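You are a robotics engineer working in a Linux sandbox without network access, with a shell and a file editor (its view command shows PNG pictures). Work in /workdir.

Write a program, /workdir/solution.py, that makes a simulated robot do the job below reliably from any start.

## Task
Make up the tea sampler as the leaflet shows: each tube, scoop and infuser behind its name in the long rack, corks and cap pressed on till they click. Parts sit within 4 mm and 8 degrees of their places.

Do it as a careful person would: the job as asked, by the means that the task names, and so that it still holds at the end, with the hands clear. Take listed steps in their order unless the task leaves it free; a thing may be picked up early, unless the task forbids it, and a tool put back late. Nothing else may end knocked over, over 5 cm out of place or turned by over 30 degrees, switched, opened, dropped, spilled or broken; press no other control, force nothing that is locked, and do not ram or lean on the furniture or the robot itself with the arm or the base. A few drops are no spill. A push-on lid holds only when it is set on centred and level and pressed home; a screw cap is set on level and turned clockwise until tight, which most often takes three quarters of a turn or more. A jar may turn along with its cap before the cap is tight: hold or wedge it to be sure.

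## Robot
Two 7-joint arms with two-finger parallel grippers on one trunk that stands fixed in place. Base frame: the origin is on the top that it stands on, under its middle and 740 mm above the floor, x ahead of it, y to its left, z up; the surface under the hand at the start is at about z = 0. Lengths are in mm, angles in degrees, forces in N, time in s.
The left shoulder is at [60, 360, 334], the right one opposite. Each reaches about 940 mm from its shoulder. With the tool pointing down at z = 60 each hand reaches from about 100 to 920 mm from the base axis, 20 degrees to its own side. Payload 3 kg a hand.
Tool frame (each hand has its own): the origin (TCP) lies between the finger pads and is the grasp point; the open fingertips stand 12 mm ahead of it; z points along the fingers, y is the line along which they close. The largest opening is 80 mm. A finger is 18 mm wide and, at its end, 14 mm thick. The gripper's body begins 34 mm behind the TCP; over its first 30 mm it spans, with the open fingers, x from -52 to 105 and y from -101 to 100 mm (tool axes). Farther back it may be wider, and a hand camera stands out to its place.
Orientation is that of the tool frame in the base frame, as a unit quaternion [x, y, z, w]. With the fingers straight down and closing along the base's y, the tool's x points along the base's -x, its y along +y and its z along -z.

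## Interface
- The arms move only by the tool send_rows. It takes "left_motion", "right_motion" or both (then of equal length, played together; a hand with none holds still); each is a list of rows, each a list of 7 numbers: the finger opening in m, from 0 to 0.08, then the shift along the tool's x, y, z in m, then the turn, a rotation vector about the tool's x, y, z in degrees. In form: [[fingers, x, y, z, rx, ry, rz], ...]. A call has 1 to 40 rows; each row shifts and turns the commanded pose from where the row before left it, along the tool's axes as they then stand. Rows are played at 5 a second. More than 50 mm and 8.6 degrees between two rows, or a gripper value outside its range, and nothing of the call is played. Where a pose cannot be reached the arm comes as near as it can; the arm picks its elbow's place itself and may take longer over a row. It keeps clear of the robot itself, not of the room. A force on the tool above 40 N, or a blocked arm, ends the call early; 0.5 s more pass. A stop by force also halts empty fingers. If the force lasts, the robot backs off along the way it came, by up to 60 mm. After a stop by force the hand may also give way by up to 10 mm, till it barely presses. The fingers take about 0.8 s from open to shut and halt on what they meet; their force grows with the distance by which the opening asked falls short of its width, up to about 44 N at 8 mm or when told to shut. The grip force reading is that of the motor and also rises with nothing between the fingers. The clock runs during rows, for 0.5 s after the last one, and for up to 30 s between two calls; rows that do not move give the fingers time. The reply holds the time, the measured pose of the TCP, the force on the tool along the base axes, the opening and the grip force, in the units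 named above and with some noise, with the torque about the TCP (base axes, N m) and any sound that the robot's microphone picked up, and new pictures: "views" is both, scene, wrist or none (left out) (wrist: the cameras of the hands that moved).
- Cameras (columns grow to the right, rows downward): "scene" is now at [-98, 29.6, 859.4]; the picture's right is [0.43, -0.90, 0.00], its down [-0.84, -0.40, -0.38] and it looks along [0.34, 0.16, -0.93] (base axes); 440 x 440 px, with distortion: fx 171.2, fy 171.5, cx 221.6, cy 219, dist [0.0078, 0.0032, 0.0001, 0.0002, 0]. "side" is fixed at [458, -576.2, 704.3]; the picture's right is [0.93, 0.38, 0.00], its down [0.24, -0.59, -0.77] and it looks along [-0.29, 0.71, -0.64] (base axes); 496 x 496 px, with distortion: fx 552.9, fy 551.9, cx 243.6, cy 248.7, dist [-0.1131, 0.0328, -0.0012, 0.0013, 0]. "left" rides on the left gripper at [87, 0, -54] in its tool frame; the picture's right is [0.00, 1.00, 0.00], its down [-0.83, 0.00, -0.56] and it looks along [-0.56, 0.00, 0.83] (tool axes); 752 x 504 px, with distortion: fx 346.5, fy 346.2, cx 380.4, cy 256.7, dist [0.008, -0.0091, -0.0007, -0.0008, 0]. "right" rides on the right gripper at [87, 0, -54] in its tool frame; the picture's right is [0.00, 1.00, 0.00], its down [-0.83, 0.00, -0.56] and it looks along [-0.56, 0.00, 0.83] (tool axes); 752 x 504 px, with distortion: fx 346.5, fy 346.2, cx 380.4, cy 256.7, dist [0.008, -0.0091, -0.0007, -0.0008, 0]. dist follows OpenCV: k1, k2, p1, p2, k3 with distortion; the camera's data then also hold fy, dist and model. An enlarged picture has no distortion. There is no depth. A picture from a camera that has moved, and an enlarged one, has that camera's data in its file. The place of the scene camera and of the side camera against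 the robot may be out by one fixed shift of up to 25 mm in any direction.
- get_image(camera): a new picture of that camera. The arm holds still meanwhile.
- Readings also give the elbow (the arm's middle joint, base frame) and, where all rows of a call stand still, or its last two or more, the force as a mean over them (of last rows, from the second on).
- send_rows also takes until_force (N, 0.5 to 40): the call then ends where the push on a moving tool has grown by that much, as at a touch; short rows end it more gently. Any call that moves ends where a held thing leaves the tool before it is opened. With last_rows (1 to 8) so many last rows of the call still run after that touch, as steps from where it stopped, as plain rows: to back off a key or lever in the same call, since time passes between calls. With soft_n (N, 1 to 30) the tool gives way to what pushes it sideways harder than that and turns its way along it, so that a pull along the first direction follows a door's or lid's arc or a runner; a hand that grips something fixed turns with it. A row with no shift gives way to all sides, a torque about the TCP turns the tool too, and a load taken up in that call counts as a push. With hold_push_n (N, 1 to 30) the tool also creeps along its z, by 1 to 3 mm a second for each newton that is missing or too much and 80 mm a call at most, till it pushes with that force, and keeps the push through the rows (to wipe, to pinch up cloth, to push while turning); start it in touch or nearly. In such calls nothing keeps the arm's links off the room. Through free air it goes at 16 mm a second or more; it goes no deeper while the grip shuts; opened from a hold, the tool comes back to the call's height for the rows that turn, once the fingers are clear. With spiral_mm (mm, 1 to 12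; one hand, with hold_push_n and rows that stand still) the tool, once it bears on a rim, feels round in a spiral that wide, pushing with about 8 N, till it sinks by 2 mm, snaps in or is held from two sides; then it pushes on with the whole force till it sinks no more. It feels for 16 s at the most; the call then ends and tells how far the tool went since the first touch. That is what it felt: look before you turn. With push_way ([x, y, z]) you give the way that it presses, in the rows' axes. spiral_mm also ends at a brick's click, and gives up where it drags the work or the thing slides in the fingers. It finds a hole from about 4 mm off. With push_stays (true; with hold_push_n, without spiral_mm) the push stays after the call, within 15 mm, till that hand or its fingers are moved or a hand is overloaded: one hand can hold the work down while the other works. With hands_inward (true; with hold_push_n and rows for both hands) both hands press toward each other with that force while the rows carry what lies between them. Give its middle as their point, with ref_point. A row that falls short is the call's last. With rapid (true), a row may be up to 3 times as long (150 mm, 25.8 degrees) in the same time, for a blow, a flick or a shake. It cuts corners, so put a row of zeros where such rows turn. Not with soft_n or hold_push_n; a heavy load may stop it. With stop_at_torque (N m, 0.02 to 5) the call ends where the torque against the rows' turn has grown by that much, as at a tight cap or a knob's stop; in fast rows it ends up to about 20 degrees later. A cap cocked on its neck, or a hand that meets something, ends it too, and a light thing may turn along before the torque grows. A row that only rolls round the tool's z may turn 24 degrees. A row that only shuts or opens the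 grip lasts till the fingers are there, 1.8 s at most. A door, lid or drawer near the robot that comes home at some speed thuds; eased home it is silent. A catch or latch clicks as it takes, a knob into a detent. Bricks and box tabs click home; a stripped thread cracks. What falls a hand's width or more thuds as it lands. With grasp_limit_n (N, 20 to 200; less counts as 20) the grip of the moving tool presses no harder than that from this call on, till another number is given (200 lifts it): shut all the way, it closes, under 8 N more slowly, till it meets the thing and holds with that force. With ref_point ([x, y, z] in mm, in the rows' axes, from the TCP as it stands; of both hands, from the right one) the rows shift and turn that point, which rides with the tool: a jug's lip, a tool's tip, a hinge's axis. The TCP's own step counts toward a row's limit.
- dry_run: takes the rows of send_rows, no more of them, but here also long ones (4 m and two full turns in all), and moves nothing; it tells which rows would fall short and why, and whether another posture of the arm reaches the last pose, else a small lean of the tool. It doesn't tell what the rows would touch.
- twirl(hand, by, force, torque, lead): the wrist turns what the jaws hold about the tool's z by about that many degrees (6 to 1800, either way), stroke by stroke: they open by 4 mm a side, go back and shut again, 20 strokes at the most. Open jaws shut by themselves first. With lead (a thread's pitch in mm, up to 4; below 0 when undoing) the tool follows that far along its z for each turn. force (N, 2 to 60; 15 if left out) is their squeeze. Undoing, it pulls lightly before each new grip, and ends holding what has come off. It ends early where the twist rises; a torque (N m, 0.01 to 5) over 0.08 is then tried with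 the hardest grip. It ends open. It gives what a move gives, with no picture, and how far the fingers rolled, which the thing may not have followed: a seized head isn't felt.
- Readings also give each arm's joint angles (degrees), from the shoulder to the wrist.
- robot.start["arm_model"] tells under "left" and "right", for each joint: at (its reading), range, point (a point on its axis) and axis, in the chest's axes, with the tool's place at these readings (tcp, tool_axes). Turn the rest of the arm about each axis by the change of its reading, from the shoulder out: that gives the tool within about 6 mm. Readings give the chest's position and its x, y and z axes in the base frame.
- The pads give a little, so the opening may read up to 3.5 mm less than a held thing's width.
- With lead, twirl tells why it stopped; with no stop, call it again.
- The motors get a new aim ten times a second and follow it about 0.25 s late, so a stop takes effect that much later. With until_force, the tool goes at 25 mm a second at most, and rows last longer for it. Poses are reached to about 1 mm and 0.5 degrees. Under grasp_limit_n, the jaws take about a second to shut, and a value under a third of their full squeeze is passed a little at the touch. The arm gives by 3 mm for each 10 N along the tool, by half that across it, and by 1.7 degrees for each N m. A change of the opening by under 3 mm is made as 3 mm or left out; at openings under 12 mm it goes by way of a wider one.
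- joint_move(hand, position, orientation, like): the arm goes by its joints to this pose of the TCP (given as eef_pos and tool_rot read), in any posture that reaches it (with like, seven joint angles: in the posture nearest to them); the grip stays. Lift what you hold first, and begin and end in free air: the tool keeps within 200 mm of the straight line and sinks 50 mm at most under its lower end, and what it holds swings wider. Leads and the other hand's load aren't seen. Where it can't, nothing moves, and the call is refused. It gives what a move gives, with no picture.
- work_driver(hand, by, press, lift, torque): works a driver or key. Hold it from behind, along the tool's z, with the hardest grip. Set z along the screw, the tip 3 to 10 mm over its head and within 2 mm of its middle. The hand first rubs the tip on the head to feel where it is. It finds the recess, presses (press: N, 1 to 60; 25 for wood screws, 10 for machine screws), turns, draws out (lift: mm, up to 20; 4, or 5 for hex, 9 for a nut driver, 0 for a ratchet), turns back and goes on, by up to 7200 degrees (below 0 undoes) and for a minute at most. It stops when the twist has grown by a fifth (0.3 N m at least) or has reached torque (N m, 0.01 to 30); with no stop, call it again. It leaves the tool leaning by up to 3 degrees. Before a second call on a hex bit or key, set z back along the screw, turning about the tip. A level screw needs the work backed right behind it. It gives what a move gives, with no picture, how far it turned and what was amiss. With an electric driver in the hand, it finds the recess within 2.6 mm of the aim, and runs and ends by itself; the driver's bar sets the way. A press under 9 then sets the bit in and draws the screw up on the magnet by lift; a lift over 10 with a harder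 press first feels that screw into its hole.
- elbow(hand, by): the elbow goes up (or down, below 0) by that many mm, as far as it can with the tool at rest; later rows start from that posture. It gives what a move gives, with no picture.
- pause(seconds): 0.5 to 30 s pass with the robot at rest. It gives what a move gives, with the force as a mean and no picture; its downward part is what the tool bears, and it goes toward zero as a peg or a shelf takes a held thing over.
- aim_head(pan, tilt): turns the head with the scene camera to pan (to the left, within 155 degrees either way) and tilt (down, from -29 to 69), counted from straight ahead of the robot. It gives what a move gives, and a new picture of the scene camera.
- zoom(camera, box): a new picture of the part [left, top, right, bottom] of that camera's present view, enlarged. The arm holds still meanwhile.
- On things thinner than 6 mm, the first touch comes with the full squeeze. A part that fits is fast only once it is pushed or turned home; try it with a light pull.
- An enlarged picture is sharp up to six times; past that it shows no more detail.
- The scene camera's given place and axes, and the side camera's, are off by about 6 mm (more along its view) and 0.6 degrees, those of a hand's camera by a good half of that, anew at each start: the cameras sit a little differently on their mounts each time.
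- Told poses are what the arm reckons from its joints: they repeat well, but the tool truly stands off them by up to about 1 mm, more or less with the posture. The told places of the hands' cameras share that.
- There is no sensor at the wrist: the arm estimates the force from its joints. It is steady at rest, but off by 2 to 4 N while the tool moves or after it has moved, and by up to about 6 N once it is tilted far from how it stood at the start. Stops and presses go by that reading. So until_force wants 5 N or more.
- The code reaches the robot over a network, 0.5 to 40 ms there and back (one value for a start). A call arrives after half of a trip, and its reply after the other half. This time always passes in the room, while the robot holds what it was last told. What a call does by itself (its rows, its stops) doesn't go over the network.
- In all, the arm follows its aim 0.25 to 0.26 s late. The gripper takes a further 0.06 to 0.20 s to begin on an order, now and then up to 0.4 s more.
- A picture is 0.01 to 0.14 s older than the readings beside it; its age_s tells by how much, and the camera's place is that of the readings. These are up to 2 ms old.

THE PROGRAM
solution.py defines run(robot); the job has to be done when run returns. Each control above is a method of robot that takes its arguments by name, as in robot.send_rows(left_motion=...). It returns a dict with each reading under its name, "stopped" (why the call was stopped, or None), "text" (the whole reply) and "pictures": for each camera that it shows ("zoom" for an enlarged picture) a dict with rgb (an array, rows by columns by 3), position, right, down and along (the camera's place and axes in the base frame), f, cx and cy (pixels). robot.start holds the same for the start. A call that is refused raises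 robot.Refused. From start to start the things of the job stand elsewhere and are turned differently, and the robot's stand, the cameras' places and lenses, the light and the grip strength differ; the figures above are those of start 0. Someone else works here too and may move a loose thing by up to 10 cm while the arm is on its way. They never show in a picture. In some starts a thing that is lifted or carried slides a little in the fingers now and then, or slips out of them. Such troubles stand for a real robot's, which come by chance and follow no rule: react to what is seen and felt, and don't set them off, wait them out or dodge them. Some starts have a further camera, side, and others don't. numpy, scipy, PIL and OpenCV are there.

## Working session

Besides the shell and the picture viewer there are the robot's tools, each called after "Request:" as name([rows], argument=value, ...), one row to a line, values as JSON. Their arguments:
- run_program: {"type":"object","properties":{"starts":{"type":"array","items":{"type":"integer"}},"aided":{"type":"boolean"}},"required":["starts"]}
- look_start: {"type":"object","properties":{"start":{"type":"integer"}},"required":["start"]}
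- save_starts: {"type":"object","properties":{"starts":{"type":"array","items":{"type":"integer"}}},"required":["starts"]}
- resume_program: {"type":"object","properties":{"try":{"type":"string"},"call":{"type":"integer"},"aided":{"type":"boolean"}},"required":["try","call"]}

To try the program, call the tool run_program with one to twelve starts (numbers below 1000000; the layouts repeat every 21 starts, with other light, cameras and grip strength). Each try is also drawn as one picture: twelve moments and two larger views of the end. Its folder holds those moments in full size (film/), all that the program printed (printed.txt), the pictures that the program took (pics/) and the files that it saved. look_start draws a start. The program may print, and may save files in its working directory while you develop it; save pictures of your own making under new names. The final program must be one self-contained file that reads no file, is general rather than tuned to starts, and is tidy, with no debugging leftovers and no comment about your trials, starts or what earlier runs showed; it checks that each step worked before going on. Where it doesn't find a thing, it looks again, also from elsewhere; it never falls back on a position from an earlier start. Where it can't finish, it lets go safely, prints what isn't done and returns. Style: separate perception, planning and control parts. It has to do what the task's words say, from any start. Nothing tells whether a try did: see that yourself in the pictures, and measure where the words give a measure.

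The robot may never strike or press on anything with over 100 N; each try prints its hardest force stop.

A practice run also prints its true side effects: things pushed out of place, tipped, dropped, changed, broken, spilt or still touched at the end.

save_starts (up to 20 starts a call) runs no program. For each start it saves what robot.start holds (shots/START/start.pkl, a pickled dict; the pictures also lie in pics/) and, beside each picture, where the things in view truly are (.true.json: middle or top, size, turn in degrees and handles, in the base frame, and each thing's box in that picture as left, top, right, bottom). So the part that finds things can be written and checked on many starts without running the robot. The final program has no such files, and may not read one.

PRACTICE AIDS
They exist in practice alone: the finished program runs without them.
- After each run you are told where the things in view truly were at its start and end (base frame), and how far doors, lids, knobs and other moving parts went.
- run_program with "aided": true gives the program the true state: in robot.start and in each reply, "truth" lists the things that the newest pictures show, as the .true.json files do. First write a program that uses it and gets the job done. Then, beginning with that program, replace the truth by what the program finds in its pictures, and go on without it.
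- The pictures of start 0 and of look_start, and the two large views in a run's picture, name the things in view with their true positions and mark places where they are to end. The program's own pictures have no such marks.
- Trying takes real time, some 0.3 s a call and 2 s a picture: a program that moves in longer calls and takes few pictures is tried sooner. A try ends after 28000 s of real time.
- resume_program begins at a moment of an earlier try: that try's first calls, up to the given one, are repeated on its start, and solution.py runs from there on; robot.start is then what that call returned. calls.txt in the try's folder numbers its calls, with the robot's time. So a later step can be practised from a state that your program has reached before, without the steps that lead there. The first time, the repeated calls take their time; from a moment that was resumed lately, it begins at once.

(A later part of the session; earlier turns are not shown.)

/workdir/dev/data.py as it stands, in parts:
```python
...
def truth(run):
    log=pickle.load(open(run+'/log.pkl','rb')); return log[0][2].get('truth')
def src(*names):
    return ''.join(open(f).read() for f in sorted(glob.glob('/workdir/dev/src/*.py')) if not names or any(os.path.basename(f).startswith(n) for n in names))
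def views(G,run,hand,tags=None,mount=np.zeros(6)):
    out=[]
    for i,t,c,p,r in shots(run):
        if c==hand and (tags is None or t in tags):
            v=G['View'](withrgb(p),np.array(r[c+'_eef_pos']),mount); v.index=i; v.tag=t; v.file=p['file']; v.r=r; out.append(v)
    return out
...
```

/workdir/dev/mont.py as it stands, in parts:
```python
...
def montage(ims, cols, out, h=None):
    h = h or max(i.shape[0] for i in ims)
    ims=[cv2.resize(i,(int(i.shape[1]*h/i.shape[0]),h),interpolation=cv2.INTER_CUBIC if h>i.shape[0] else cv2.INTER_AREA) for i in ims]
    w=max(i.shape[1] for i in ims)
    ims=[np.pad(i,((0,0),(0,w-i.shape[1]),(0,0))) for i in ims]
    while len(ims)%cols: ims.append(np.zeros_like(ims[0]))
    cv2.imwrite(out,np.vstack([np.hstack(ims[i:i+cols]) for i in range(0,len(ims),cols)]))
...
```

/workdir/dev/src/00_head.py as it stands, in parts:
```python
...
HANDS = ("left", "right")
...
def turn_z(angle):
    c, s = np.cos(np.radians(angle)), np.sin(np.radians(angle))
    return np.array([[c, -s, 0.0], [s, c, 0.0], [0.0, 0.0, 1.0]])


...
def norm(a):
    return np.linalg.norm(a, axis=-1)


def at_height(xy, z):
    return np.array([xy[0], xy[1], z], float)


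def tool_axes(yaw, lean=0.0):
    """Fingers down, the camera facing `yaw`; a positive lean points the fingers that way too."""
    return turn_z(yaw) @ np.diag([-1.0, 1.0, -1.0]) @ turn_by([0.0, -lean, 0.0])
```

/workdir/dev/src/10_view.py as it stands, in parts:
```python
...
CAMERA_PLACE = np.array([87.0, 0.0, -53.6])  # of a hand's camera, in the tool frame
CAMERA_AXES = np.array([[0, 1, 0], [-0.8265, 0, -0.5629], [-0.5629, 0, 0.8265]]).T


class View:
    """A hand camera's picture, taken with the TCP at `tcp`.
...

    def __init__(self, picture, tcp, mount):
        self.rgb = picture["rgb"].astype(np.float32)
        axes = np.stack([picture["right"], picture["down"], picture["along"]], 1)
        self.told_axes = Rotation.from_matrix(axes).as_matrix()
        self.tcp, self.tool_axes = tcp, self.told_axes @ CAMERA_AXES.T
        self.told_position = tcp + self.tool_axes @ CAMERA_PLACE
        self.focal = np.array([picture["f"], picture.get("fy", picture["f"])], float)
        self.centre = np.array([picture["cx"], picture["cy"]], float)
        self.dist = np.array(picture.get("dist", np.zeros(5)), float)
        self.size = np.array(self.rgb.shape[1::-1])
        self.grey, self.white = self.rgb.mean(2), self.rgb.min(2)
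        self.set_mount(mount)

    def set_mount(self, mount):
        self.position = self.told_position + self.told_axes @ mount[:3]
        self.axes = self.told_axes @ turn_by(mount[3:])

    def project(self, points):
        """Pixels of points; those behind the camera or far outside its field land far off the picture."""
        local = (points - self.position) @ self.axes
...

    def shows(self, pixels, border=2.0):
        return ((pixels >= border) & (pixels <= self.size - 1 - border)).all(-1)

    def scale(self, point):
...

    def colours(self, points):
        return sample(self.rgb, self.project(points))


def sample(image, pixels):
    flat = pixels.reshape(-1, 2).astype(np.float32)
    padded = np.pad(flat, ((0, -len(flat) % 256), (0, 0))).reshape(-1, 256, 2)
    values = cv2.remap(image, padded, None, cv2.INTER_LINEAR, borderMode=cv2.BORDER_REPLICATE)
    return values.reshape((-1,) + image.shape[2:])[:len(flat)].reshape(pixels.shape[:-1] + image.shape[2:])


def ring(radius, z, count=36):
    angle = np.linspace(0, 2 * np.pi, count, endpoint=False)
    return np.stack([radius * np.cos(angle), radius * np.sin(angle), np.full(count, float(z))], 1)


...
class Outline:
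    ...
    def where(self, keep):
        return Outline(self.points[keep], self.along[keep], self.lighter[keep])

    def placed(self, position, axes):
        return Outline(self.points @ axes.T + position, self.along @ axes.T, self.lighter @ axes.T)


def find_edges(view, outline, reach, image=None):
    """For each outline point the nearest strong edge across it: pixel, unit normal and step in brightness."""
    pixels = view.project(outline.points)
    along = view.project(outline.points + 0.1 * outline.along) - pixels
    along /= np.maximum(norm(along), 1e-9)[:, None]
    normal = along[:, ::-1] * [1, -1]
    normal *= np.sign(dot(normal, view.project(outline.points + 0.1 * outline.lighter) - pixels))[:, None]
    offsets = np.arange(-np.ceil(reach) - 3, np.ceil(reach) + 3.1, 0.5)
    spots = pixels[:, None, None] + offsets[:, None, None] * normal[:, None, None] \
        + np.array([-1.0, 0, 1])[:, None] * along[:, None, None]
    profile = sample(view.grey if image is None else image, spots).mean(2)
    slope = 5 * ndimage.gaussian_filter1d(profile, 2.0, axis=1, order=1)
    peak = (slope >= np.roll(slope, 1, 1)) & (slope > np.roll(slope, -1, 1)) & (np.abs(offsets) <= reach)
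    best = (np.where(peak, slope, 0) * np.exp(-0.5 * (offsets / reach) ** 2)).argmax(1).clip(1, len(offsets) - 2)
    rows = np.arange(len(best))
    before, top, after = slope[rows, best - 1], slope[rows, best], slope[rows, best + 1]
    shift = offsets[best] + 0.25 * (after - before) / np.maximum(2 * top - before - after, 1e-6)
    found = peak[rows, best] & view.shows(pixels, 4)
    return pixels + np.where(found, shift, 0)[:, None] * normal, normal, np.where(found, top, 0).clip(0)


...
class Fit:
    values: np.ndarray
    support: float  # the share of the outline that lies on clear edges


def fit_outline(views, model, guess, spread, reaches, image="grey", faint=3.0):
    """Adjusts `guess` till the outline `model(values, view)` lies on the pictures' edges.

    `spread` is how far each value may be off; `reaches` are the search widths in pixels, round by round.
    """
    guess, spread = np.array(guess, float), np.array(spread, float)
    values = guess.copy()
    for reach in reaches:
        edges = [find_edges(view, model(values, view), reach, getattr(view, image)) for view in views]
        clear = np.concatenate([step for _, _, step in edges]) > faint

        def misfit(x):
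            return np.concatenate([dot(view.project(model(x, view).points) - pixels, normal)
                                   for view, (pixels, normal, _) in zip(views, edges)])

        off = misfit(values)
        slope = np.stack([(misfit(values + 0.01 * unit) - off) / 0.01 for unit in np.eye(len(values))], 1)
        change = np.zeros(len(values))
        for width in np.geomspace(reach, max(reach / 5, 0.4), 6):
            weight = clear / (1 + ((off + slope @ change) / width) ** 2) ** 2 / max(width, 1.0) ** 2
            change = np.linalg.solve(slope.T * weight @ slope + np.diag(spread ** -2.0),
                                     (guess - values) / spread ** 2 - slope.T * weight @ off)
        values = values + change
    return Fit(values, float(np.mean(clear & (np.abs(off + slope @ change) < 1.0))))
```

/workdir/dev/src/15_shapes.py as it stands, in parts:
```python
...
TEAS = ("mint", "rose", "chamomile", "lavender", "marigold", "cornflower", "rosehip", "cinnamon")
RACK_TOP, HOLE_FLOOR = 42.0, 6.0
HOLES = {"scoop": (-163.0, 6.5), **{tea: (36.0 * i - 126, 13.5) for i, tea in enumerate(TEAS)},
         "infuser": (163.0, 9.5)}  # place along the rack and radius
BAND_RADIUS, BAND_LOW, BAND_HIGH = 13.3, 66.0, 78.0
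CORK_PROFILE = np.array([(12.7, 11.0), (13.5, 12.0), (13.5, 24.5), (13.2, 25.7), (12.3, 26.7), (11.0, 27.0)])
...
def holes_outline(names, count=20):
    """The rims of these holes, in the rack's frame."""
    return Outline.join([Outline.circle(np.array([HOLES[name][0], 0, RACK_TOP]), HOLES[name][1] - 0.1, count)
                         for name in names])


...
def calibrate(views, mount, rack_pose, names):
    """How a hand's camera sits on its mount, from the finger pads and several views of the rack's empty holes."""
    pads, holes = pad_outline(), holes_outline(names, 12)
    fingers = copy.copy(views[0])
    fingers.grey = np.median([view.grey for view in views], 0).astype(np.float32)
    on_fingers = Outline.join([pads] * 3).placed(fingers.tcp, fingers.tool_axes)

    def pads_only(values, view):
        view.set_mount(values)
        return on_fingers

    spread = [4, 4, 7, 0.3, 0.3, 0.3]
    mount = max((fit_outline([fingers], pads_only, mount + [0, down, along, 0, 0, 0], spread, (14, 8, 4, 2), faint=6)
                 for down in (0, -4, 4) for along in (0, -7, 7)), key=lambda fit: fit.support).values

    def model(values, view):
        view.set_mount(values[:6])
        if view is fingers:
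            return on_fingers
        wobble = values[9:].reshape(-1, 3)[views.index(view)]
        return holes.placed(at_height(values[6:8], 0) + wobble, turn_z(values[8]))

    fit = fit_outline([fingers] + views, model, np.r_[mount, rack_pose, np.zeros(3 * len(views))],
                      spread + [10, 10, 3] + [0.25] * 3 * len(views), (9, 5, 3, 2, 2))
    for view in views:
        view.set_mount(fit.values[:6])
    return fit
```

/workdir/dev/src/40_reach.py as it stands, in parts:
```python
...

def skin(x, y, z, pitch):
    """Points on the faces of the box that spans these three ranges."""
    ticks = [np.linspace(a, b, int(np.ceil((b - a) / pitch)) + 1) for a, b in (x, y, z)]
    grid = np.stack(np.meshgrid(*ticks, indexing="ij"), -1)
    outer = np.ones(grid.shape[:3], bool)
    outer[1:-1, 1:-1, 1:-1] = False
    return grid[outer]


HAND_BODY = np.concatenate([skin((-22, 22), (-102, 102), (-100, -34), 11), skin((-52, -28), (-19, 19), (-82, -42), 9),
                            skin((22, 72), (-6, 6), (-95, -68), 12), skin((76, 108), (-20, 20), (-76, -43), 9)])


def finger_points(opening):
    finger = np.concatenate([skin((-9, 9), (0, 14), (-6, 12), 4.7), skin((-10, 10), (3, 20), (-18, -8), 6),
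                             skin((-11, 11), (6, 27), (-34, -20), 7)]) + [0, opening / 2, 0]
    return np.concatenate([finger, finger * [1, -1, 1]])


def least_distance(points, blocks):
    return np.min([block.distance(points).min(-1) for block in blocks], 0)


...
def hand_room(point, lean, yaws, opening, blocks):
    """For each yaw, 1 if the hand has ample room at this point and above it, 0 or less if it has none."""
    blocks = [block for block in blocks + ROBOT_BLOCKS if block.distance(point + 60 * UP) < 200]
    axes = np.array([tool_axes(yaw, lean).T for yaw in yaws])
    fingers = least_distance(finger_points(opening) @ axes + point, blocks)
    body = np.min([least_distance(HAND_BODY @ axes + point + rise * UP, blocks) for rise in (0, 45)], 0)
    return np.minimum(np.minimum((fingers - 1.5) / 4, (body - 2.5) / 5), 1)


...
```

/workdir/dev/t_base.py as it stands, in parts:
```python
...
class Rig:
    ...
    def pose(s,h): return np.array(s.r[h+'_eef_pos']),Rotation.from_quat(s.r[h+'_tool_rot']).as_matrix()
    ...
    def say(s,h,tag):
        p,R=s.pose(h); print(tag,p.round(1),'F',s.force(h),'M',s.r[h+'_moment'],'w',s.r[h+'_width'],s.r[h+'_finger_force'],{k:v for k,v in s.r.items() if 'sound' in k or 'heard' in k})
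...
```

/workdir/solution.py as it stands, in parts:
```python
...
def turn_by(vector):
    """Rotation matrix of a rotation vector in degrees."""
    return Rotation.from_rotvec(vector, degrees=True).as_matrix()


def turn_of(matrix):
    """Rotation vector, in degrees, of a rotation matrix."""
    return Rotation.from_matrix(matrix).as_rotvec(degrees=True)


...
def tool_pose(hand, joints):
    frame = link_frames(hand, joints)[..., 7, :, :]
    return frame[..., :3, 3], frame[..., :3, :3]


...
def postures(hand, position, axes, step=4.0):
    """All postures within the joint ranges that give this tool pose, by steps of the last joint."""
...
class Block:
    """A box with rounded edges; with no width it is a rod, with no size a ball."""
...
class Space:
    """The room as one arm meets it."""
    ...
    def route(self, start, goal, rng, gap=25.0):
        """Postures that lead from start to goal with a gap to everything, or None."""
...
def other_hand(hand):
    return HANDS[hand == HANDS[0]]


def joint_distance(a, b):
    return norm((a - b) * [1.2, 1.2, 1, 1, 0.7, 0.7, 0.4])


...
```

```bash
cd /workdir
python3 - <<'EOF'
import sys; sys.path.insert(0,'dev')
from data import *; from mont import montage
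exec(src())
ims=[]
for n in (3,7,8,19):
    run='runs/006_start%d'%n
    for h in HANDS:
        V=views(globals(),run,h,['survey']); ims.append(V[0].rgb[:,:,::-1].astype(np.uint8))
montage(ims,4,'v/a.png',310)
EOF
```

```text
(no output)
```

View /workdir/v/a.png

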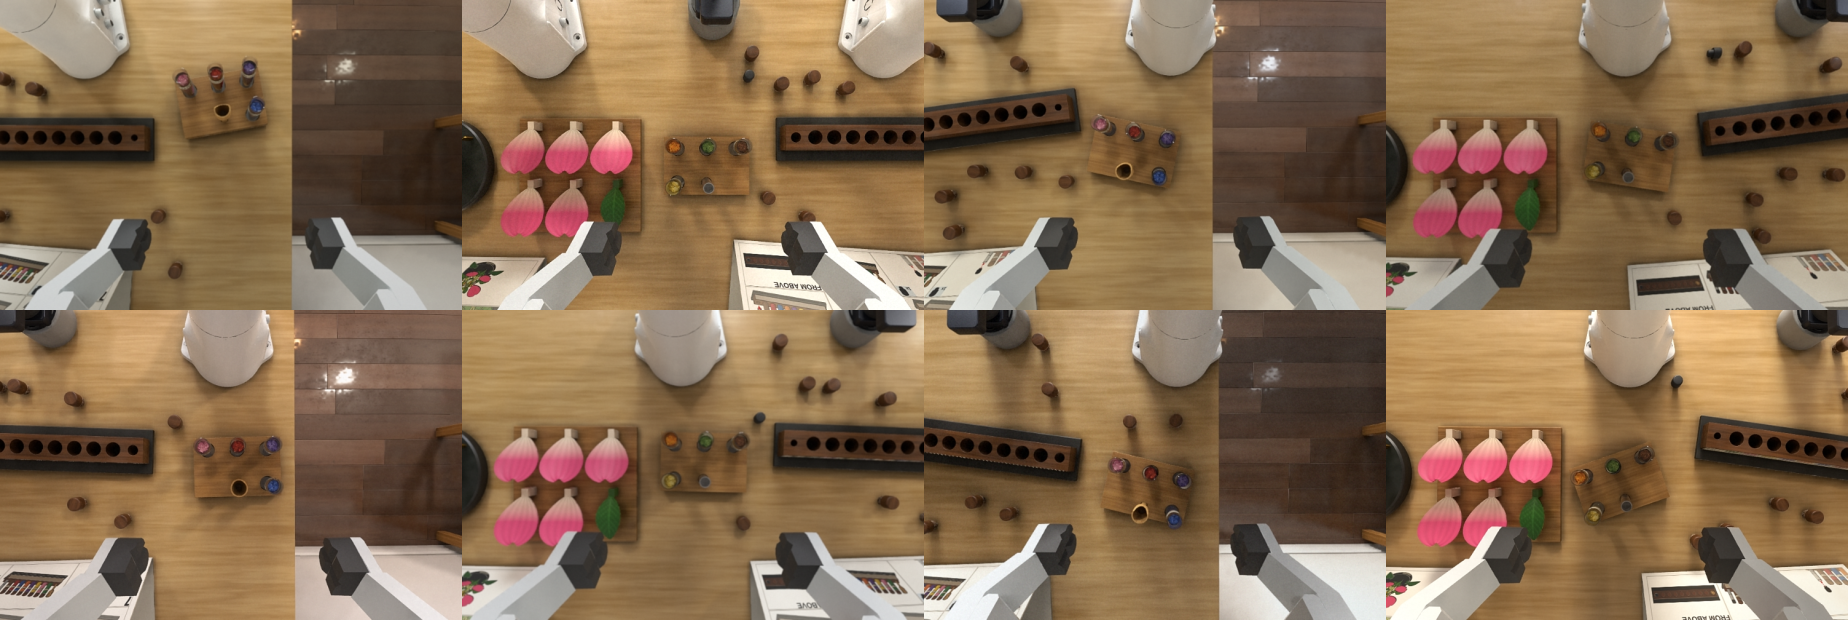

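```bash
cd /workdir; python3 - <<'EOF'
s=open('dev/src/10_view.py').read()
s=s.replace('''    def __init__(self, picture, tcp, mount):
        self.rgb''','''    def __init__(self, picture, tcp, opening, mount):
        self.rgb''')
s=s.replace('''        self.set_mount(mount)

    def set_mount''','''        self.set_mount(mount)
        self.free = np.ones(self.grey.shape, np.uint8)  # zero where the fingers are in the way
        for part in finger_parts(opening):
            pixels = self.project(part @ self.tool_axes.T + tcp).astype(np.int32)
            cv2.fillConvexPoly(self.free, cv2.convexHull(pixels), 0)
        self.free = cv2.erode(self.free, np.ones((5, 5))).astype(np.float32)

    def set_mount''')
s=s.replace('''    def shows(self, pixels, border=2.0):
        return ((pixels >= border) & (pixels <= self.size - 1 - border)).all(-1)
''','''    def shows(self, pixels, border=2.0):
        return ((pixels >= border) & (pixels <= self.size - 1 - border)).all(-1) & (sample(self.free, pixels) > 0.5)
''')
s=s.replace('''    def colours(self, points):
        return sample(self.rgb, self.project(points))
''','''    def colours(self, points):
        """The colours at these points, and which of them the picture shows."""
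        pixels = self.project(points)
        return sample(self.rgb, pixels), self.shows(pixels)
''')
s=s.replace('''    padded = np.pad(flat, ((0, -len(flat) % 256), (0, 0))).reshape(-1, 256, 2)''','''    padded = np.pad(flat, ((0, 256 - len(flat) % 256), (0, 0))).reshape(-1, 256, 2)''')
open('dev/src/10_view.py','w').write(s)

s=open('dev/src/15_shapes.py').read()
s=s.replace("RACK_TOP, HOLE_FLOOR = 42.0, 6.0","RACK_TOP, RACK_FLOOR, STAND_TOP, STAND_FLOOR = 42.0, 12.0, 25.0, 6.0")
s=s.replace("13.3, 66.0, 78.0","13.3, 70.2, 81.8")
s=s.replace("    fingers.grey = np.median([view.grey for view in views], 0).astype(np.float32)\n","    fingers.grey = np.median([view.grey for view in views], 0).astype(np.float32)\n    fingers.free = np.ones_like(fingers.free)\n")
open('dev/src/15_shapes.py','w').write(s)

s=open('dev/src/40_reach.py').read()
a=s.index('def skin'); b=s.index('def least_distance')
s=s[:a]+s[b:]
s=s.replace("fingers = least_distance(finger_points(opening) @ axes","fingers = least_distance(np.concatenate(finger_parts(opening)) @ axes")
open('dev/src/40_reach.py','w').write(s)

s=open('dev/src/00_head.py').read()
s=s.replace('''    """Fingers down, the camera facing `yaw`; a positive lean points the fingers that way too."""''','''    """Fingers down, the camera facing `yaw`; a positive lean points the fingers that way too and lowers the camera."""''')
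s+='''def skin(x, y, z, pitch):
    """Points on the faces of the box that spans these three ranges."""
    ticks = [np.linspace(a, b, int(np.ceil((b - a) / pitch)) + 1) for a, b in (x, y, z)]
    grid = np.stack(np.meshgrid(*ticks, indexing="ij"), -1)
    outer = np.ones(grid.shape[:3], bool)
    outer[1:-1, 1:-1, 1:-1] = False
    return grid[outer]


HAND_BODY = np.concatenate([skin((-22, 22), (-102, 102), (-100, -34), 11), skin((-52, -28), (-19, 19), (-82, -42), 9),
                            skin((22, 72), (-6, 6), (-95, -68), 12), skin((76, 108), (-20, 20), (-76, -43), 9)])


def finger_parts(opening):
    """Points on the tips and the shanks of both fingers, in the tool frame."""
    tip = skin((-9, 9), (0, 14), (-6, 12), 4.7)
    shank = np.concatenate([skin((-9.5, 9.5), (3, 16), (-12, -8), 6), skin((-10, 10), (7, 21), (-22, -18), 7),
                            skin((-11, 11), (6, 27), (-34, -28), 7)])
    return [(part + [0, opening / 2, 0]) * [1, side, 1] for side in (1, -1) for part in (tip, shank)]


'''
open('dev/src/00_head.py','w').write(s)
s=open('dev/data.py').read()
s=s.replace("np.array(r[c+'_eef_pos']),mount)","np.array(r[c+'_eef_pos']),r[c+'_width'],mount)")
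open('dev/data.py','w').write(s)
EOF
cat > dev/src/20_find.py <<'EOF'
# ======================================================================== perception: finding things on the table

TABLE = np.array([[-30.0, -640.0], [650.0, 830.0]])  # the corners of the area that is searched


def grid_of(area, pitch):
    return np.stack(np.meshgrid(*[np.arange(a, b, pitch) for a, b in area.T], indexing="ij"), -1)


def plan_of(view, grid, z):
    """The picture as a plan of the level z: colours, and where it is shown."""
    return view.colours(np.concatenate([grid, np.full(grid.shape[:2] + (1,), z)], -1))


def stamp(shape, yaw, pitch, reach):
    """The pattern `shape(x, y)` turned by yaw, as a kernel for plans."""
    spots = grid_of(np.array([[-reach] * 2, [reach + 1] * 2], float), pitch) @ turn_z(yaw)[:2, :2]
    return shape(spots[..., 0], spots[..., 1]).astype(np.float32)


def peaks(score, grid, floor, apart):
    """(spot, score) of the local maxima above `floor`, best first."""
    size = 2 * int(apart / (grid[1, 0, 0] - grid[0, 0, 0])) + 1
    found = []
    for cell in sorted(map(tuple, np.argwhere((score > floor) & (score == ndimage.maximum_filter(score, size)))),
                       key=lambda cell: -score[cell]):
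        if all(norm(grid[cell] - spot) > apart for spot, _ in found):
            found.append((grid[cell], float(score[cell])))
    return found


def find_rack(views, pitch=4.0):
    """Pose (x, y, yaw) of the rack from its row of dark holes, or None. Its x runs from scoop to infuser."""
    def holes(x, y):
        inside = (np.abs(x) < 144) & (np.hypot(x % 36 - 18, y) < 12)
        beside = (np.abs(x) < 150) & (np.abs(y) < 22) & (np.hypot(x % 36 - 18, y) > 15)
        return beside / beside.sum() - inside / inside.sum()

    grid = grid_of(TABLE, pitch)
    plans = [plan_of(view, grid, RACK_TOP) for view in views]
    count = sum(shown for _, shown in plans)
    level = (sum(np.log(colour[..., 0] + 8) * shown for colour, shown in plans) / np.maximum(count, 1)).astype(np.float32)
    inverse = np.where(count > 0, np.exp(-level), 0).astype(np.float32)
    relief = np.where(count > 0, np.clip(level + np.log(cv2.dilate(inverse, np.ones((9, 9))) + 1e-6), 0, 0.7), 0)
    guesses = []
    for yaw in np.arange(-180.0, 0, 2.5):
        score = cv2.filter2D(relief.astype(np.float32), -1, stamp(holes, yaw, pitch, 156))
        guesses.append((score.max(), *grid.reshape(-1, 2)[score.argmax()], yaw))
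    _, x, y, yaw = max(guesses)
    rims = holes_outline(HOLES)
    fits = [fit_outline(views, lambda pose, view: rims.placed(at_height(pose, 0), turn_z(pose[2])),
                        [x, y, way], [6, 6, 2], (5, 3, 2)) for way in (yaw, yaw + 180)]
    ends = [np.mean([darkness(view, at_height(fit.values, RACK_TOP) + turn_z(fit.values[2])[:, 0] * 163)
                     for view in views]) for fit in fits]
    best = fits[int(np.argmax(ends))]
    return best.values if best.support > 0.2 else None


def darkness(view, centre):
    """How much darker a ring that would just fit the infuser's hole is than one just outside that hole."""
    (inner, seen), (outer, _) = view.colours(centre + ring(8, 0)), view.colours(centre + ring(12, 0))
    return seen.all() * (1 - inner[:, 0].mean() / max(outer[:, 0].mean(), 1))


def probe(view, spots, pattern):
    """Colours at a pattern of points (towards the camera, aside, up) about each spot, and where all are shown."""
    towards = view.position[:2] - spots
    towards /= np.maximum(norm(towards), 1e-6)[:, None]
    xy = spots[:, None] + pattern[:, :1] * towards[:, None] + pattern[:, 1:2] * (towards[:, None, ::-1] * [-1, 1])
    colours, shown = view.colours(np.concatenate([xy, np.broadcast_to(pattern[:, 2:], xy.shape[:2] + (1,))], -1))
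    return colours, shown.all(1)


def score_map(views, grid, height, rate):
    """Each view's marks `rate(view, spots)` over the grid; NaN where a view has nothing to say."""
    spots = grid.reshape(-1, 2)
    marks = np.full((len(views), len(spots)), np.nan)
    for row, view in zip(marks, views):
        seen = plan_of(view, grid, height)[1].ravel()
        row[seen] = rate(view, spots[seen])
    return marks.reshape((len(views),) + grid.shape[:2])


def agreed(marks, share):
    """The mean of the best marks of each spot, taken from this share of the views that show it."""
    count = np.isfinite(marks).sum(0)
    used = np.maximum(np.ceil(share * count), 2 if len(marks) > 1 else 1)
    ranked = -np.sort(-np.nan_to_num(marks, nan=-1.0), 0).clip(None, 0)
    return (ranked * (np.arange(len(marks))[:, None, None] < used)).sum(0) / used


def fan(radius, z, angles):
    """Pattern points on a level circle; angle 0 is towards the camera."""
    angles = np.radians(angles)
    return np.stack([radius * np.cos(angles), radius * np.sin(angles), np.full(len(angles), float(z))], 1)


def rate_stopper(radius):
    """Marks for a dark head of this radius on the light table."""
    inside = np.concatenate([fan(0.72 * radius, 26, np.arange(0, 360, 45)), fan(radius, 16, [-35, 0, 35])])
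    outside = fan(radius + 4.5, 26, np.linspace(75, 285, 9))

    def rate(view, spots):
        colours, shown = probe(view, spots, np.concatenate([inside, outside]))
        dark, light = np.split(colours[..., 1] + 5, [len(inside)], 1)
        return np.where(shown, 1 - np.sort(dark, 1)[:, -2] / np.sort(light, 1)[:, 2], np.nan)
    return rate


def rate_band(floor):
    """Marks for the white band of a tube whose foot is at this height."""
    angles = [-60, -40, -20, 0, 20, 40, 60]
    pattern = np.concatenate([fan(BAND_RADIUS, floor + z, angles) for z in (76, 62, 91)])

    def rate(view, spots):
        colours, shown = probe(view, spots, pattern)
        band, below, above = (colours.min(2) + 5).reshape(len(spots), 3, -1).swapaxes(0, 1)
        slant = norm(view.position[:2] - spots) / (view.position[2] - floor - 76)
        marks = np.sort(1 - np.maximum(below, above) / band, 1)[:, 1:].clip(-0.3, 0.6).mean(1)
        return np.where(shown & (slant > 0.22), marks, np.nan)
    return rate

EOF
cat > dev/an5.py <<'EOF'
import sys,time; sys.path.insert(0,'dev')
from data import *; from mont import montage
exec(src()); np.set_printoptions(precision=1,suppress=True,linewidth=200)
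ims=[]
for n in (1,7,8,19):
    run='runs/006_start%d'%n; T=truth(run); rk=[t for t in T if 'rack' in t['name']][0]; S=[]
    for h in HANDS:
        V=views(globals(),run,h,['survey']); t0=time.time(); pose=find_rack(V)
        f=calibrate(V+views(globals(),run,h,['calib'])[:2],np.zeros(6),pose,list(HOLES)); S+=V
        print(n,h,pose,f.values[6:9],rk['centre'][:2],rk['yaw'],round(time.time()-t0,1))
    grid=grid_of(TABLE,3.); t0=time.time()
    A=[agreed(score_map(S,grid,26,rate_stopper(13.5)),.7),agreed(score_map(S,grid,26,rate_stopper(10.5)),.7),agreed(score_map(S,grid,82,rate_band(6)),.5)]
    print(time.time()-t0)
    for a in A: print([(int(p[0]),int(p[1]),round(s,2)) for p,s in peaks(a,grid,.1,20)[:13]])
    ims.append((np.stack(A,-1).clip(0,1)[::-1,::-1]*400).clip(0,255).astype(np.uint8))
montage(ims,2,'v/a.png',400)
EOF
python3 dev/an5.py
```

```text
Traceback (most recent call last):
  File "/workdir/dev/an5.py", line 9, in <module>
    f=calibrate(V+views(globals(),run,h,['calib'])[:2],np.zeros(6),pose,list(HOLES)); S+=V
  File "<string>", line 329, in calibrate
  File "<string>", line 215, in fit_outline
  File "<string>", line 326, in model
ValueError: cannot reshape array of size 10 into shape (3)
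```

View /workdir/v/a.png

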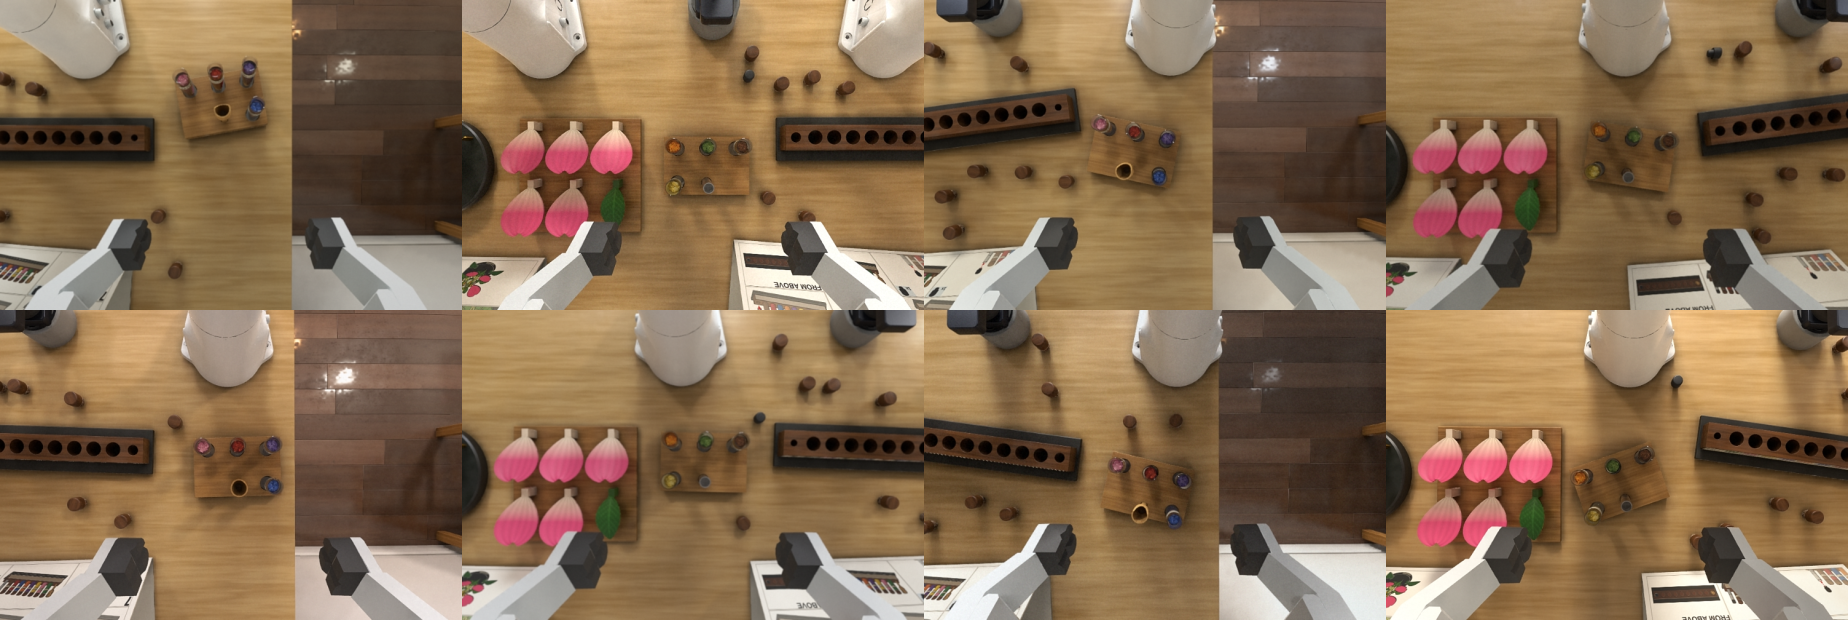

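```bash
cd /workdir; python3 - <<'EOF'
s=open('dev/src/20_find.py').read()
a=s.index('def find_rack'); b=s.index('def darkness')
s=s[:a]+'''def find_rack(views, pitch=4.0):
    """Pose (x, y, yaw) of the rack, a dark bar with a row of darker holes, or None. Its x points to the infuser."""
    def rack(x, y):
        off = np.hypot(x % 36 - 18, y)
        hole, between = (np.abs(x) < 144) & (off < 11), (np.abs(x) < 150) & (np.abs(y) < 20) & (off > 15)
        bar, table = (np.abs(x) < 180) & (np.abs(y) < 40), (np.abs(x) < 180) & (np.abs(np.abs(y) - 60) < 10)
        return sum(light / light.sum() - dark / dark.sum() for light, dark in ((between, hole), (table, bar)))

    grid = grid_of(TABLE, pitch)
    plans = [plan_of(view, grid, RACK_TOP) for view in views]
    count = sum(shown for _, shown in plans)
    level = sum(np.log(colour[..., 0] + 10) * shown for colour, shown in plans) / np.maximum(count, 1)
    level = np.where(count > 0, level, np.median(level[count > 0]) - 0.5).astype(np.float32)
    guesses = []
    for yaw in np.arange(-180.0, 0, 2.5):
        score = cv2.filter2D(level, -1, stamp(rack, yaw, pitch, 196))
        guesses.append((score.max(), *grid.reshape(-1, 2)[score.argmax()], yaw))
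    _, x, y, yaw = max(guesses)
    rims = holes_outline(HOLES)
    fits = [fit_outline(views, lambda pose, view: rims.placed(at_height(pose, 0), turn_z(pose[2])),
                        [x + shift * np.cos(np.radians(yaw)), y + shift * np.sin(np.radians(yaw)), way],
                        [6, 6, 2], (6, 4, 3, 3)) for way in (yaw, yaw + 180) for shift in (-36, 0, 36)]
    best = max(fits, key=lambda fit: fit.support)
    return best.values if best.support > 0.2 else None


'''+s[s.index('def probe'):]
open('dev/src/20_find.py','w').write(s)
s=open('dev/src/10_view.py').read()
s=s.replace('''    return pixels + np.where(found, shift, 0)[:, None] * normal, normal, np.where(found, top, 0).clip(0)
''','''    step = np.where(view.shows(pixels, 4), np.where(peak[rows, best], top, 0).clip(0), -1)
    return pixels + np.where(step > 0, shift, 0)[:, None] * normal, normal, step
''').replace('''    found = peak[rows, best] & view.shows(pixels, 4)
''','').replace('''across it: pixel, unit normal and step in brightness."""''','''across it: pixel, normal, step in brightness (-1: not shown)."""''')
s=s.replace('''        clear = np.concatenate([step for _, _, step in edges]) > faint
''','''        steps = np.concatenate([step for _, _, step in edges])
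        clear = steps > faint
''')
s=s.replace('''    return Fit(values, float(np.mean(clear & (np.abs(off + slope @ change) < 1.0))))''','''    on_edge = np.sum(clear & (np.abs(off + slope @ change) < max(reaches[-1] / 2, 1.0)))
    return Fit(values, on_edge / max(np.sum(steps >= 0), len(steps) / (2 * len(views)), 1))''')
s=s.replace("# the share of the outline that lies on clear edges","# the share of the shown outline that lies on clear edges")
open('dev/src/10_view.py','w').write(s)
EOF
python3 dev/an5.py
```

```text
1 left [265.6   7.3 -90.4] [267.    1.6 -90.4] [266.0, 0.0] -90.0 0.5
1 right [265.3   4.3 -90.5] [266.6   0.4 -90.5] [266.0, 0.0] -90.0 0.5
1.2711832523345947
[(180, -25, 0.43), (81, 137, 0.43), (147, 146, 0.42), (228, 302, 0.38), (468, 386, 0.37), (483, -235, 0.33), (357, -49, 0.31), (396, 152, 0.27), (354, -124, 0.27), (303, 170, 0.26), (300, -166, 0.24), (264, -13, 0.23), (303, -52, 0.23)]
[(177, -28, 0.44), (81, 137, 0.42), (147, 146, 0.41), (468, 386, 0.37), (84, -172, 0.36), (264, -37, 0.35), (228, 302, 0.33), (264, 2, 0.33), (486, -238, 0.32), (360, -49, 0.29), (264, -133, 0.27), (264, 101, 0.26), (396, 155, 0.26)]
[(303, -283, 0.59), (393, -382, 0.43), (309, 266, 0.41), (396, 368, 0.3), (321, 323, 0.3), (312, -340, 0.3), (270, -7, 0.3), (324, -394, 0.29), (270, -40, 0.27), (270, 53, 0.24), (246, -451, 0.23), (273, -91, 0.23), (270, -121, 0.22)]
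7 left [223.1 -21.9 -82.6] [226.8 -19.5 -82.6] [228.0, -20.0] -83.0 0.5
7 right [226.8 -17.5 -82.5] [227.9 -19.8 -82.6] [228.0, -20.0] -83.0 0.5
1.3266301155090332
[(117, 53, 0.43), (333, -34, 0.41), (354, 146, 0.38), (381, -100, 0.38), (456, -85, 0.38), (87, -124, 0.37), (420, -262, 0.36), (555, -343, 0.33), (336, 59, 0.31), (552, -223, 0.26), (213, 32, 0.24), (225, -34, 0.24), (282, -181, 0.24)]
[(333, 59, 0.42), (114, 53, 0.41), (330, -34, 0.39), (381, -100, 0.37), (351, 146, 0.36), (84, -124, 0.34), (558, -349, 0.34), (420, -262, 0.32), (240, -154, 0.29), (234, -94, 0.28), (225, -43, 0.28), (210, 71, 0.28), (456, -85, 0.27)]
[(270, -289, 0.6), (246, 236, 0.39), (255, -400, 0.29), (258, 290, 0.29), (231, -13, 0.29), (264, -343, 0.28), (321, -415, 0.26), (336, 338, 0.26), (270, 347, 0.25), (240, -76, 0.24), (231, -43, 0.24), (471, 26, 0.24), (246, -109, 0.23)]
8 left [257.8  15.1  87.9] [259.4  20.   88. ] [259.0, 20.0] 88.0 0.5
8 right [259.5  20.   87.9] [259.8  19.7  87.9] [259.0, 20.0] 88.0 0.5
1.2721211910247803
[(165, 56, 0.45), (210, 257, 0.41), (372, 59, 0.4), (135, -106, 0.39), (51, -160, 0.35), (138, -58, 0.35), (414, -235, 0.34), (339, 383, 0.31), (288, -148, 0.29), (258, 71, 0.26), (258, 32, 0.24), (255, -43, 0.23), (261, 149, 0.23)]
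[(162, 56, 0.43), (201, -202, 0.41), (207, 257, 0.4), (132, -106, 0.39), (258, 20, 0.37), (369, 59, 0.37), (258, 95, 0.35), (339, 383, 0.35), (255, -19, 0.34), (51, -160, 0.34), (531, -196, 0.34), (138, -55, 0.32), (258, 56, 0.3)]
[(258, -253, 0.59), (264, 317, 0.31), (264, 380, 0.3), (255, -313, 0.3), (255, -367, 0.29), (264, 44, 0.27), (264, 14, 0.26), (324, -373, 0.26), (267, 77, 0.25), (267, 110, 0.24), (264, -37, 0.23), (261, 440, 0.23), (498, 11, 0.23)]
19 left [257.4 -30.9  82.4] [260.1 -32.2  82.2] [261.0, -32.0] 82.0 0.5
19 right [258.5 -35.   82.1] [260.6 -32.4  82. ] [261.0, -32.0] 82.0 0.5
1.2800555229187012
[(210, 263, 0.46), (396, 14, 0.38), (207, 359, 0.37), (147, 98, 0.36), (372, -55, 0.32), (48, 80, 0.31), (276, 98, 0.31), (237, -160, 0.27), (255, -46, 0.26), (318, 128, 0.26), (243, -121, 0.25), (264, 20, 0.25), (261, -19, 0.24)]
[(240, -166, 0.45), (207, 263, 0.45), (276, 101, 0.43), (204, 359, 0.41), (144, 98, 0.37), (270, 65, 0.37), (447, -223, 0.37), (318, 131, 0.35), (399, 17, 0.34), (252, -70, 0.32), (45, 80, 0.3), (240, -145, 0.28), (246, -106, 0.28)]
[(279, -337, 0.6), (381, -424, 0.49), (390, 347, 0.45), (297, 251, 0.37), (309, 308, 0.3), (255, -73, 0.3), (315, -442, 0.29), (261, -40, 0.29), (261, -7, 0.29), (297, -394, 0.28), (324, 365, 0.28), (273, 56, 0.25), (267, 23, 0.25)]
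```

```bash
cd /workdir; cat >> dev/src/40_reach.py <<'EOF'

def vantages(space, start, target, distance, slant, yaw):
    """Postures whose camera looks at the target from about that far, `slant` off the vertical, facing about `yaw`."""
    found = []
    for swing in (0, -25, 25, -50, 50, -80, 80, -120, 120, 180):
        for further in (0, 60):
            axes = tool_axes(yaw + swing, slant - CAMERA_SLANT)
            position = target - axes @ (CAMERA_AXES[:, 2] * (distance + further) + CAMERA_PLACE)
            options = postures(space.hand, position, axes, step=8.0)
            if len(options):
                comfort = space.comfort(options[None])
                marks = np.minimum(comfort, 0.7) - joint_distance(options, start) / 500 - abs(swing) / 100 - further / 200
                best = np.argmax(np.where(comfort > 0.3, marks, -np.inf))
                if comfort[best] > 0.3:
                    found.append((marks[best], options[best]))
    return [joints for _, joints in sorted(found, key=lambda pair: -pair[0])]


EOF
python3 - <<'EOF'
s=open('dev/src/10_view.py').read()
s=s.replace('''0, 0.8265]]).T
''','''0, 0.8265]]).T
CAMERA_SLANT = 34.3
''',1)
open('dev/src/10_view.py','w').write(s)
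EOF
cat > dev/src/50_rig.py <<'EOF'
# ======================================================================== control

class Setback(Exception):
    """A step did not work out; the job looks again and tries anew."""


class Rig:
    """The robot's controls in terms of poses in the base frame, with its latest readings."""

    def __init__(self, robot):
        self.robot, self.reading = robot, robot.start
        self.aim = {hand: self.pose(hand) for hand in HANDS}  # the commanded pose, from which rows go on
        self.opening = {hand: min(self.width(hand), 80.0) for hand in HANDS}
        self.mount = {hand: np.zeros(6) for hand in HANDS}

    def pose(self, hand):
        return (np.array(self.reading[f"{hand}_eef_pos"], float),
                Rotation.from_quat(self.reading[f"{hand}_tool_rot"]).as_matrix())

    def joints(self, hand):
        return np.array(self.reading[f"{hand}_joint angles"], float)

    def force(self, hand):
        return np.array(self.reading.get(f"{hand}_mean force", self.reading[f"{hand}_ft_force"]), float)

    def width(self, hand):
        return self.reading[f"{hand}_width"]

    def heard(self, *sounds):
        return any(sound in str(self.reading.get("heard")) for sound in sounds)

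    def line(self, hand, position=None, axes=None, opening=None, step=40.0, rest=0, **options):
        """Moves the TCP straight to a pose, `step` mm a row, and rests for some rows. False if it was stopped."""
        start, start_axes = self.aim[hand]
        position, axes = start if position is None else position, start_axes if axes is None else axes
        if opening is not None:
            self.opening[hand] = opening
        turn = turn_of(start_axes.T @ axes)
        count = min(int(max(norm(position - start) / step, norm(turn) / 7)) + 1, 40 - rest)
        rows = [np.r_[(position - start) @ start_axes @ turn_by(turn * i / count) / 1000, turn] / count
                for i in range(count)] + [np.zeros(6)] * rest
        motion = [[self.opening[hand] / 1000, *row.tolist()] for row in rows]
        self.reading = self.robot.send_rows(**{f"{hand}_motion": motion}, **options)
        stopped = self.reading["stopped"]
        if not stopped:
            self.aim[hand] = position, axes
        elif "row's line" in stopped:
            share = (self.pose(hand)[0] - start) @ (position - start) / max(norm(position - start) ** 2, 1e-6)
            self.aim[hand] = start + share * (position - start), start_axes @ turn_by(share * turn)
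        else:
            self.aim[hand] = self.pose(hand)
        return not stopped

    def look(self, hand, position=None, **options):
        """The hand camera's view, taken at rest after a straight move to `position`, if one is given."""
        if not self.line(hand, position, rest=1, views="wrist", **options):
            raise Setback(self.reading["stopped"])
        return View(self.reading["pictures"][hand], self.pose(hand)[0], self.width(hand), self.mount[hand])

    def swing(self, hand, joints):
        """Goes to a posture by a joint move. False if the robot refused it."""
        position, axes = tool_pose(hand, joints)
        try:
            self.reading = self.robot.joint_move(hand=hand, position=position.tolist(), like=joints.tolist(),
                                                 orientation=Rotation.from_matrix(axes).as_quat().tolist())
        except self.robot.Refused:
            return False
        if self.reading["stopped"]:
            self.aim[hand] = self.pose(hand)
            raise Setback(self.reading["stopped"])
        self.aim[hand] = position, axes
        return True


EOF
cat > dev/t1.py <<'EOF'
PARK = np.array([0.0, -55, 0, 80, 0, 60, 0])
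BLANKET=[Block(np.array([300.,0,0]),(600,1500,130)),Block(np.array([720.,0,0]),(200,1500,290)),Block(np.array([860.,0,0]),(200,1500,1500))]
def run(robot):
    g=Rig(robot); rng=np.random.default_rng(0)
    space=lambda h: Space(h,g.joints(other_hand(h)),BLANKET)
    def travel(h,goals):
        for k,q in enumerate(goals[:4]):
            path=space(h).route(g.joints(h),q,rng)
            if path and all(g.swing(h,w) for w in path): return True
            print('no way',k,path is None,g.joints(h).round(),q.round())
    for h in HANDS:
        p=g.pose(h)[0]; g.line(h,np.array([min(p[0],500),p[1],380]))
    for h in HANDS: travel(h,[PARK]*3)
    V={}
    for h,ys in (('left',(600,350,100)),('right',(-400,-180,40))):
        robot.tag='survey'
        V[h]=[g.look(h) for y in ys if travel(h,vantages(space(h),g.joints(h),np.array([300.,y,0]),500,6,0))]
        if h=='left': travel(h,[PARK]*3)
    pose=find_rack(V['left']+V['right']); print(pose)
    for h in HANDS[::-1]:
        robot.tag='calib'
        for slant,yaw in ((30,90),(10,0),(30,-90)):
            if travel(h,vantages(space(h),g.joints(h),at_height(pose,42),280,slant,yaw)): g.look(h)
        if h=='right': travel(h,[PARK]*3)
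EOF
cat dev/src/*.py dev/t1.py dev/log.py > solution.py; python3 - <<'EOF'
import sys; sys.path.insert(0,'dev')
from data import *
exec(src()+open('dev/t1.py').read()); np.set_printoptions(precision=0,suppress=True)
import time
for h,ys in (('left',(600,350,100)),('right',(-400,-180,40))):
    q=PARK; sp=Space(h,PARK,BLANKET)
    for y in ys:
        t=time.time(); v=vantages(sp,q,np.array([300.,y,0]),500,6,0); path=sp.route(q,v[0],np.random.default_rng(0)); q=v[0]; p,R=tool_pose(h,q); print(h,y,len(v),q,p,R[:,0]*100,path and len(path),time.time()-t)
EOF
```

```text
left 600 20 [ -5. -28. -25. 131. -23. 101. -24.] [299. 600. 409.] [-88.   0.  47.] 2 0.06223297119140625
left 350 19 [ 14. -39. -10. 141.  -2. 106.   8.] [299. 350. 409.] [-88.  -0.  47.] 1 0.06347179412841797
left 100 20 [ 24. -23.  11. 129.  20.  98.  32.] [299. 100. 409.] [-88.  -0.  47.] 1 0.05507779121398926
right -400 19 [ -9. -38.   2. 140.  -3. 106.  -8.] [ 299. -400.  409.] [-88.  -0.  47.] 2 0.06332039833068848
right -180 20 [ -0. -33.  22. 135.  20. 104.  16.] [ 299. -180.  409.] [-88.   0.  47.] 1 0.05830860137939453
right 40 20 [-12. -11.  57. 113.  29.  95.  40.] [299.  40. 409.] [-88.  -0.  47.] 1 0.04669809341430664
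```

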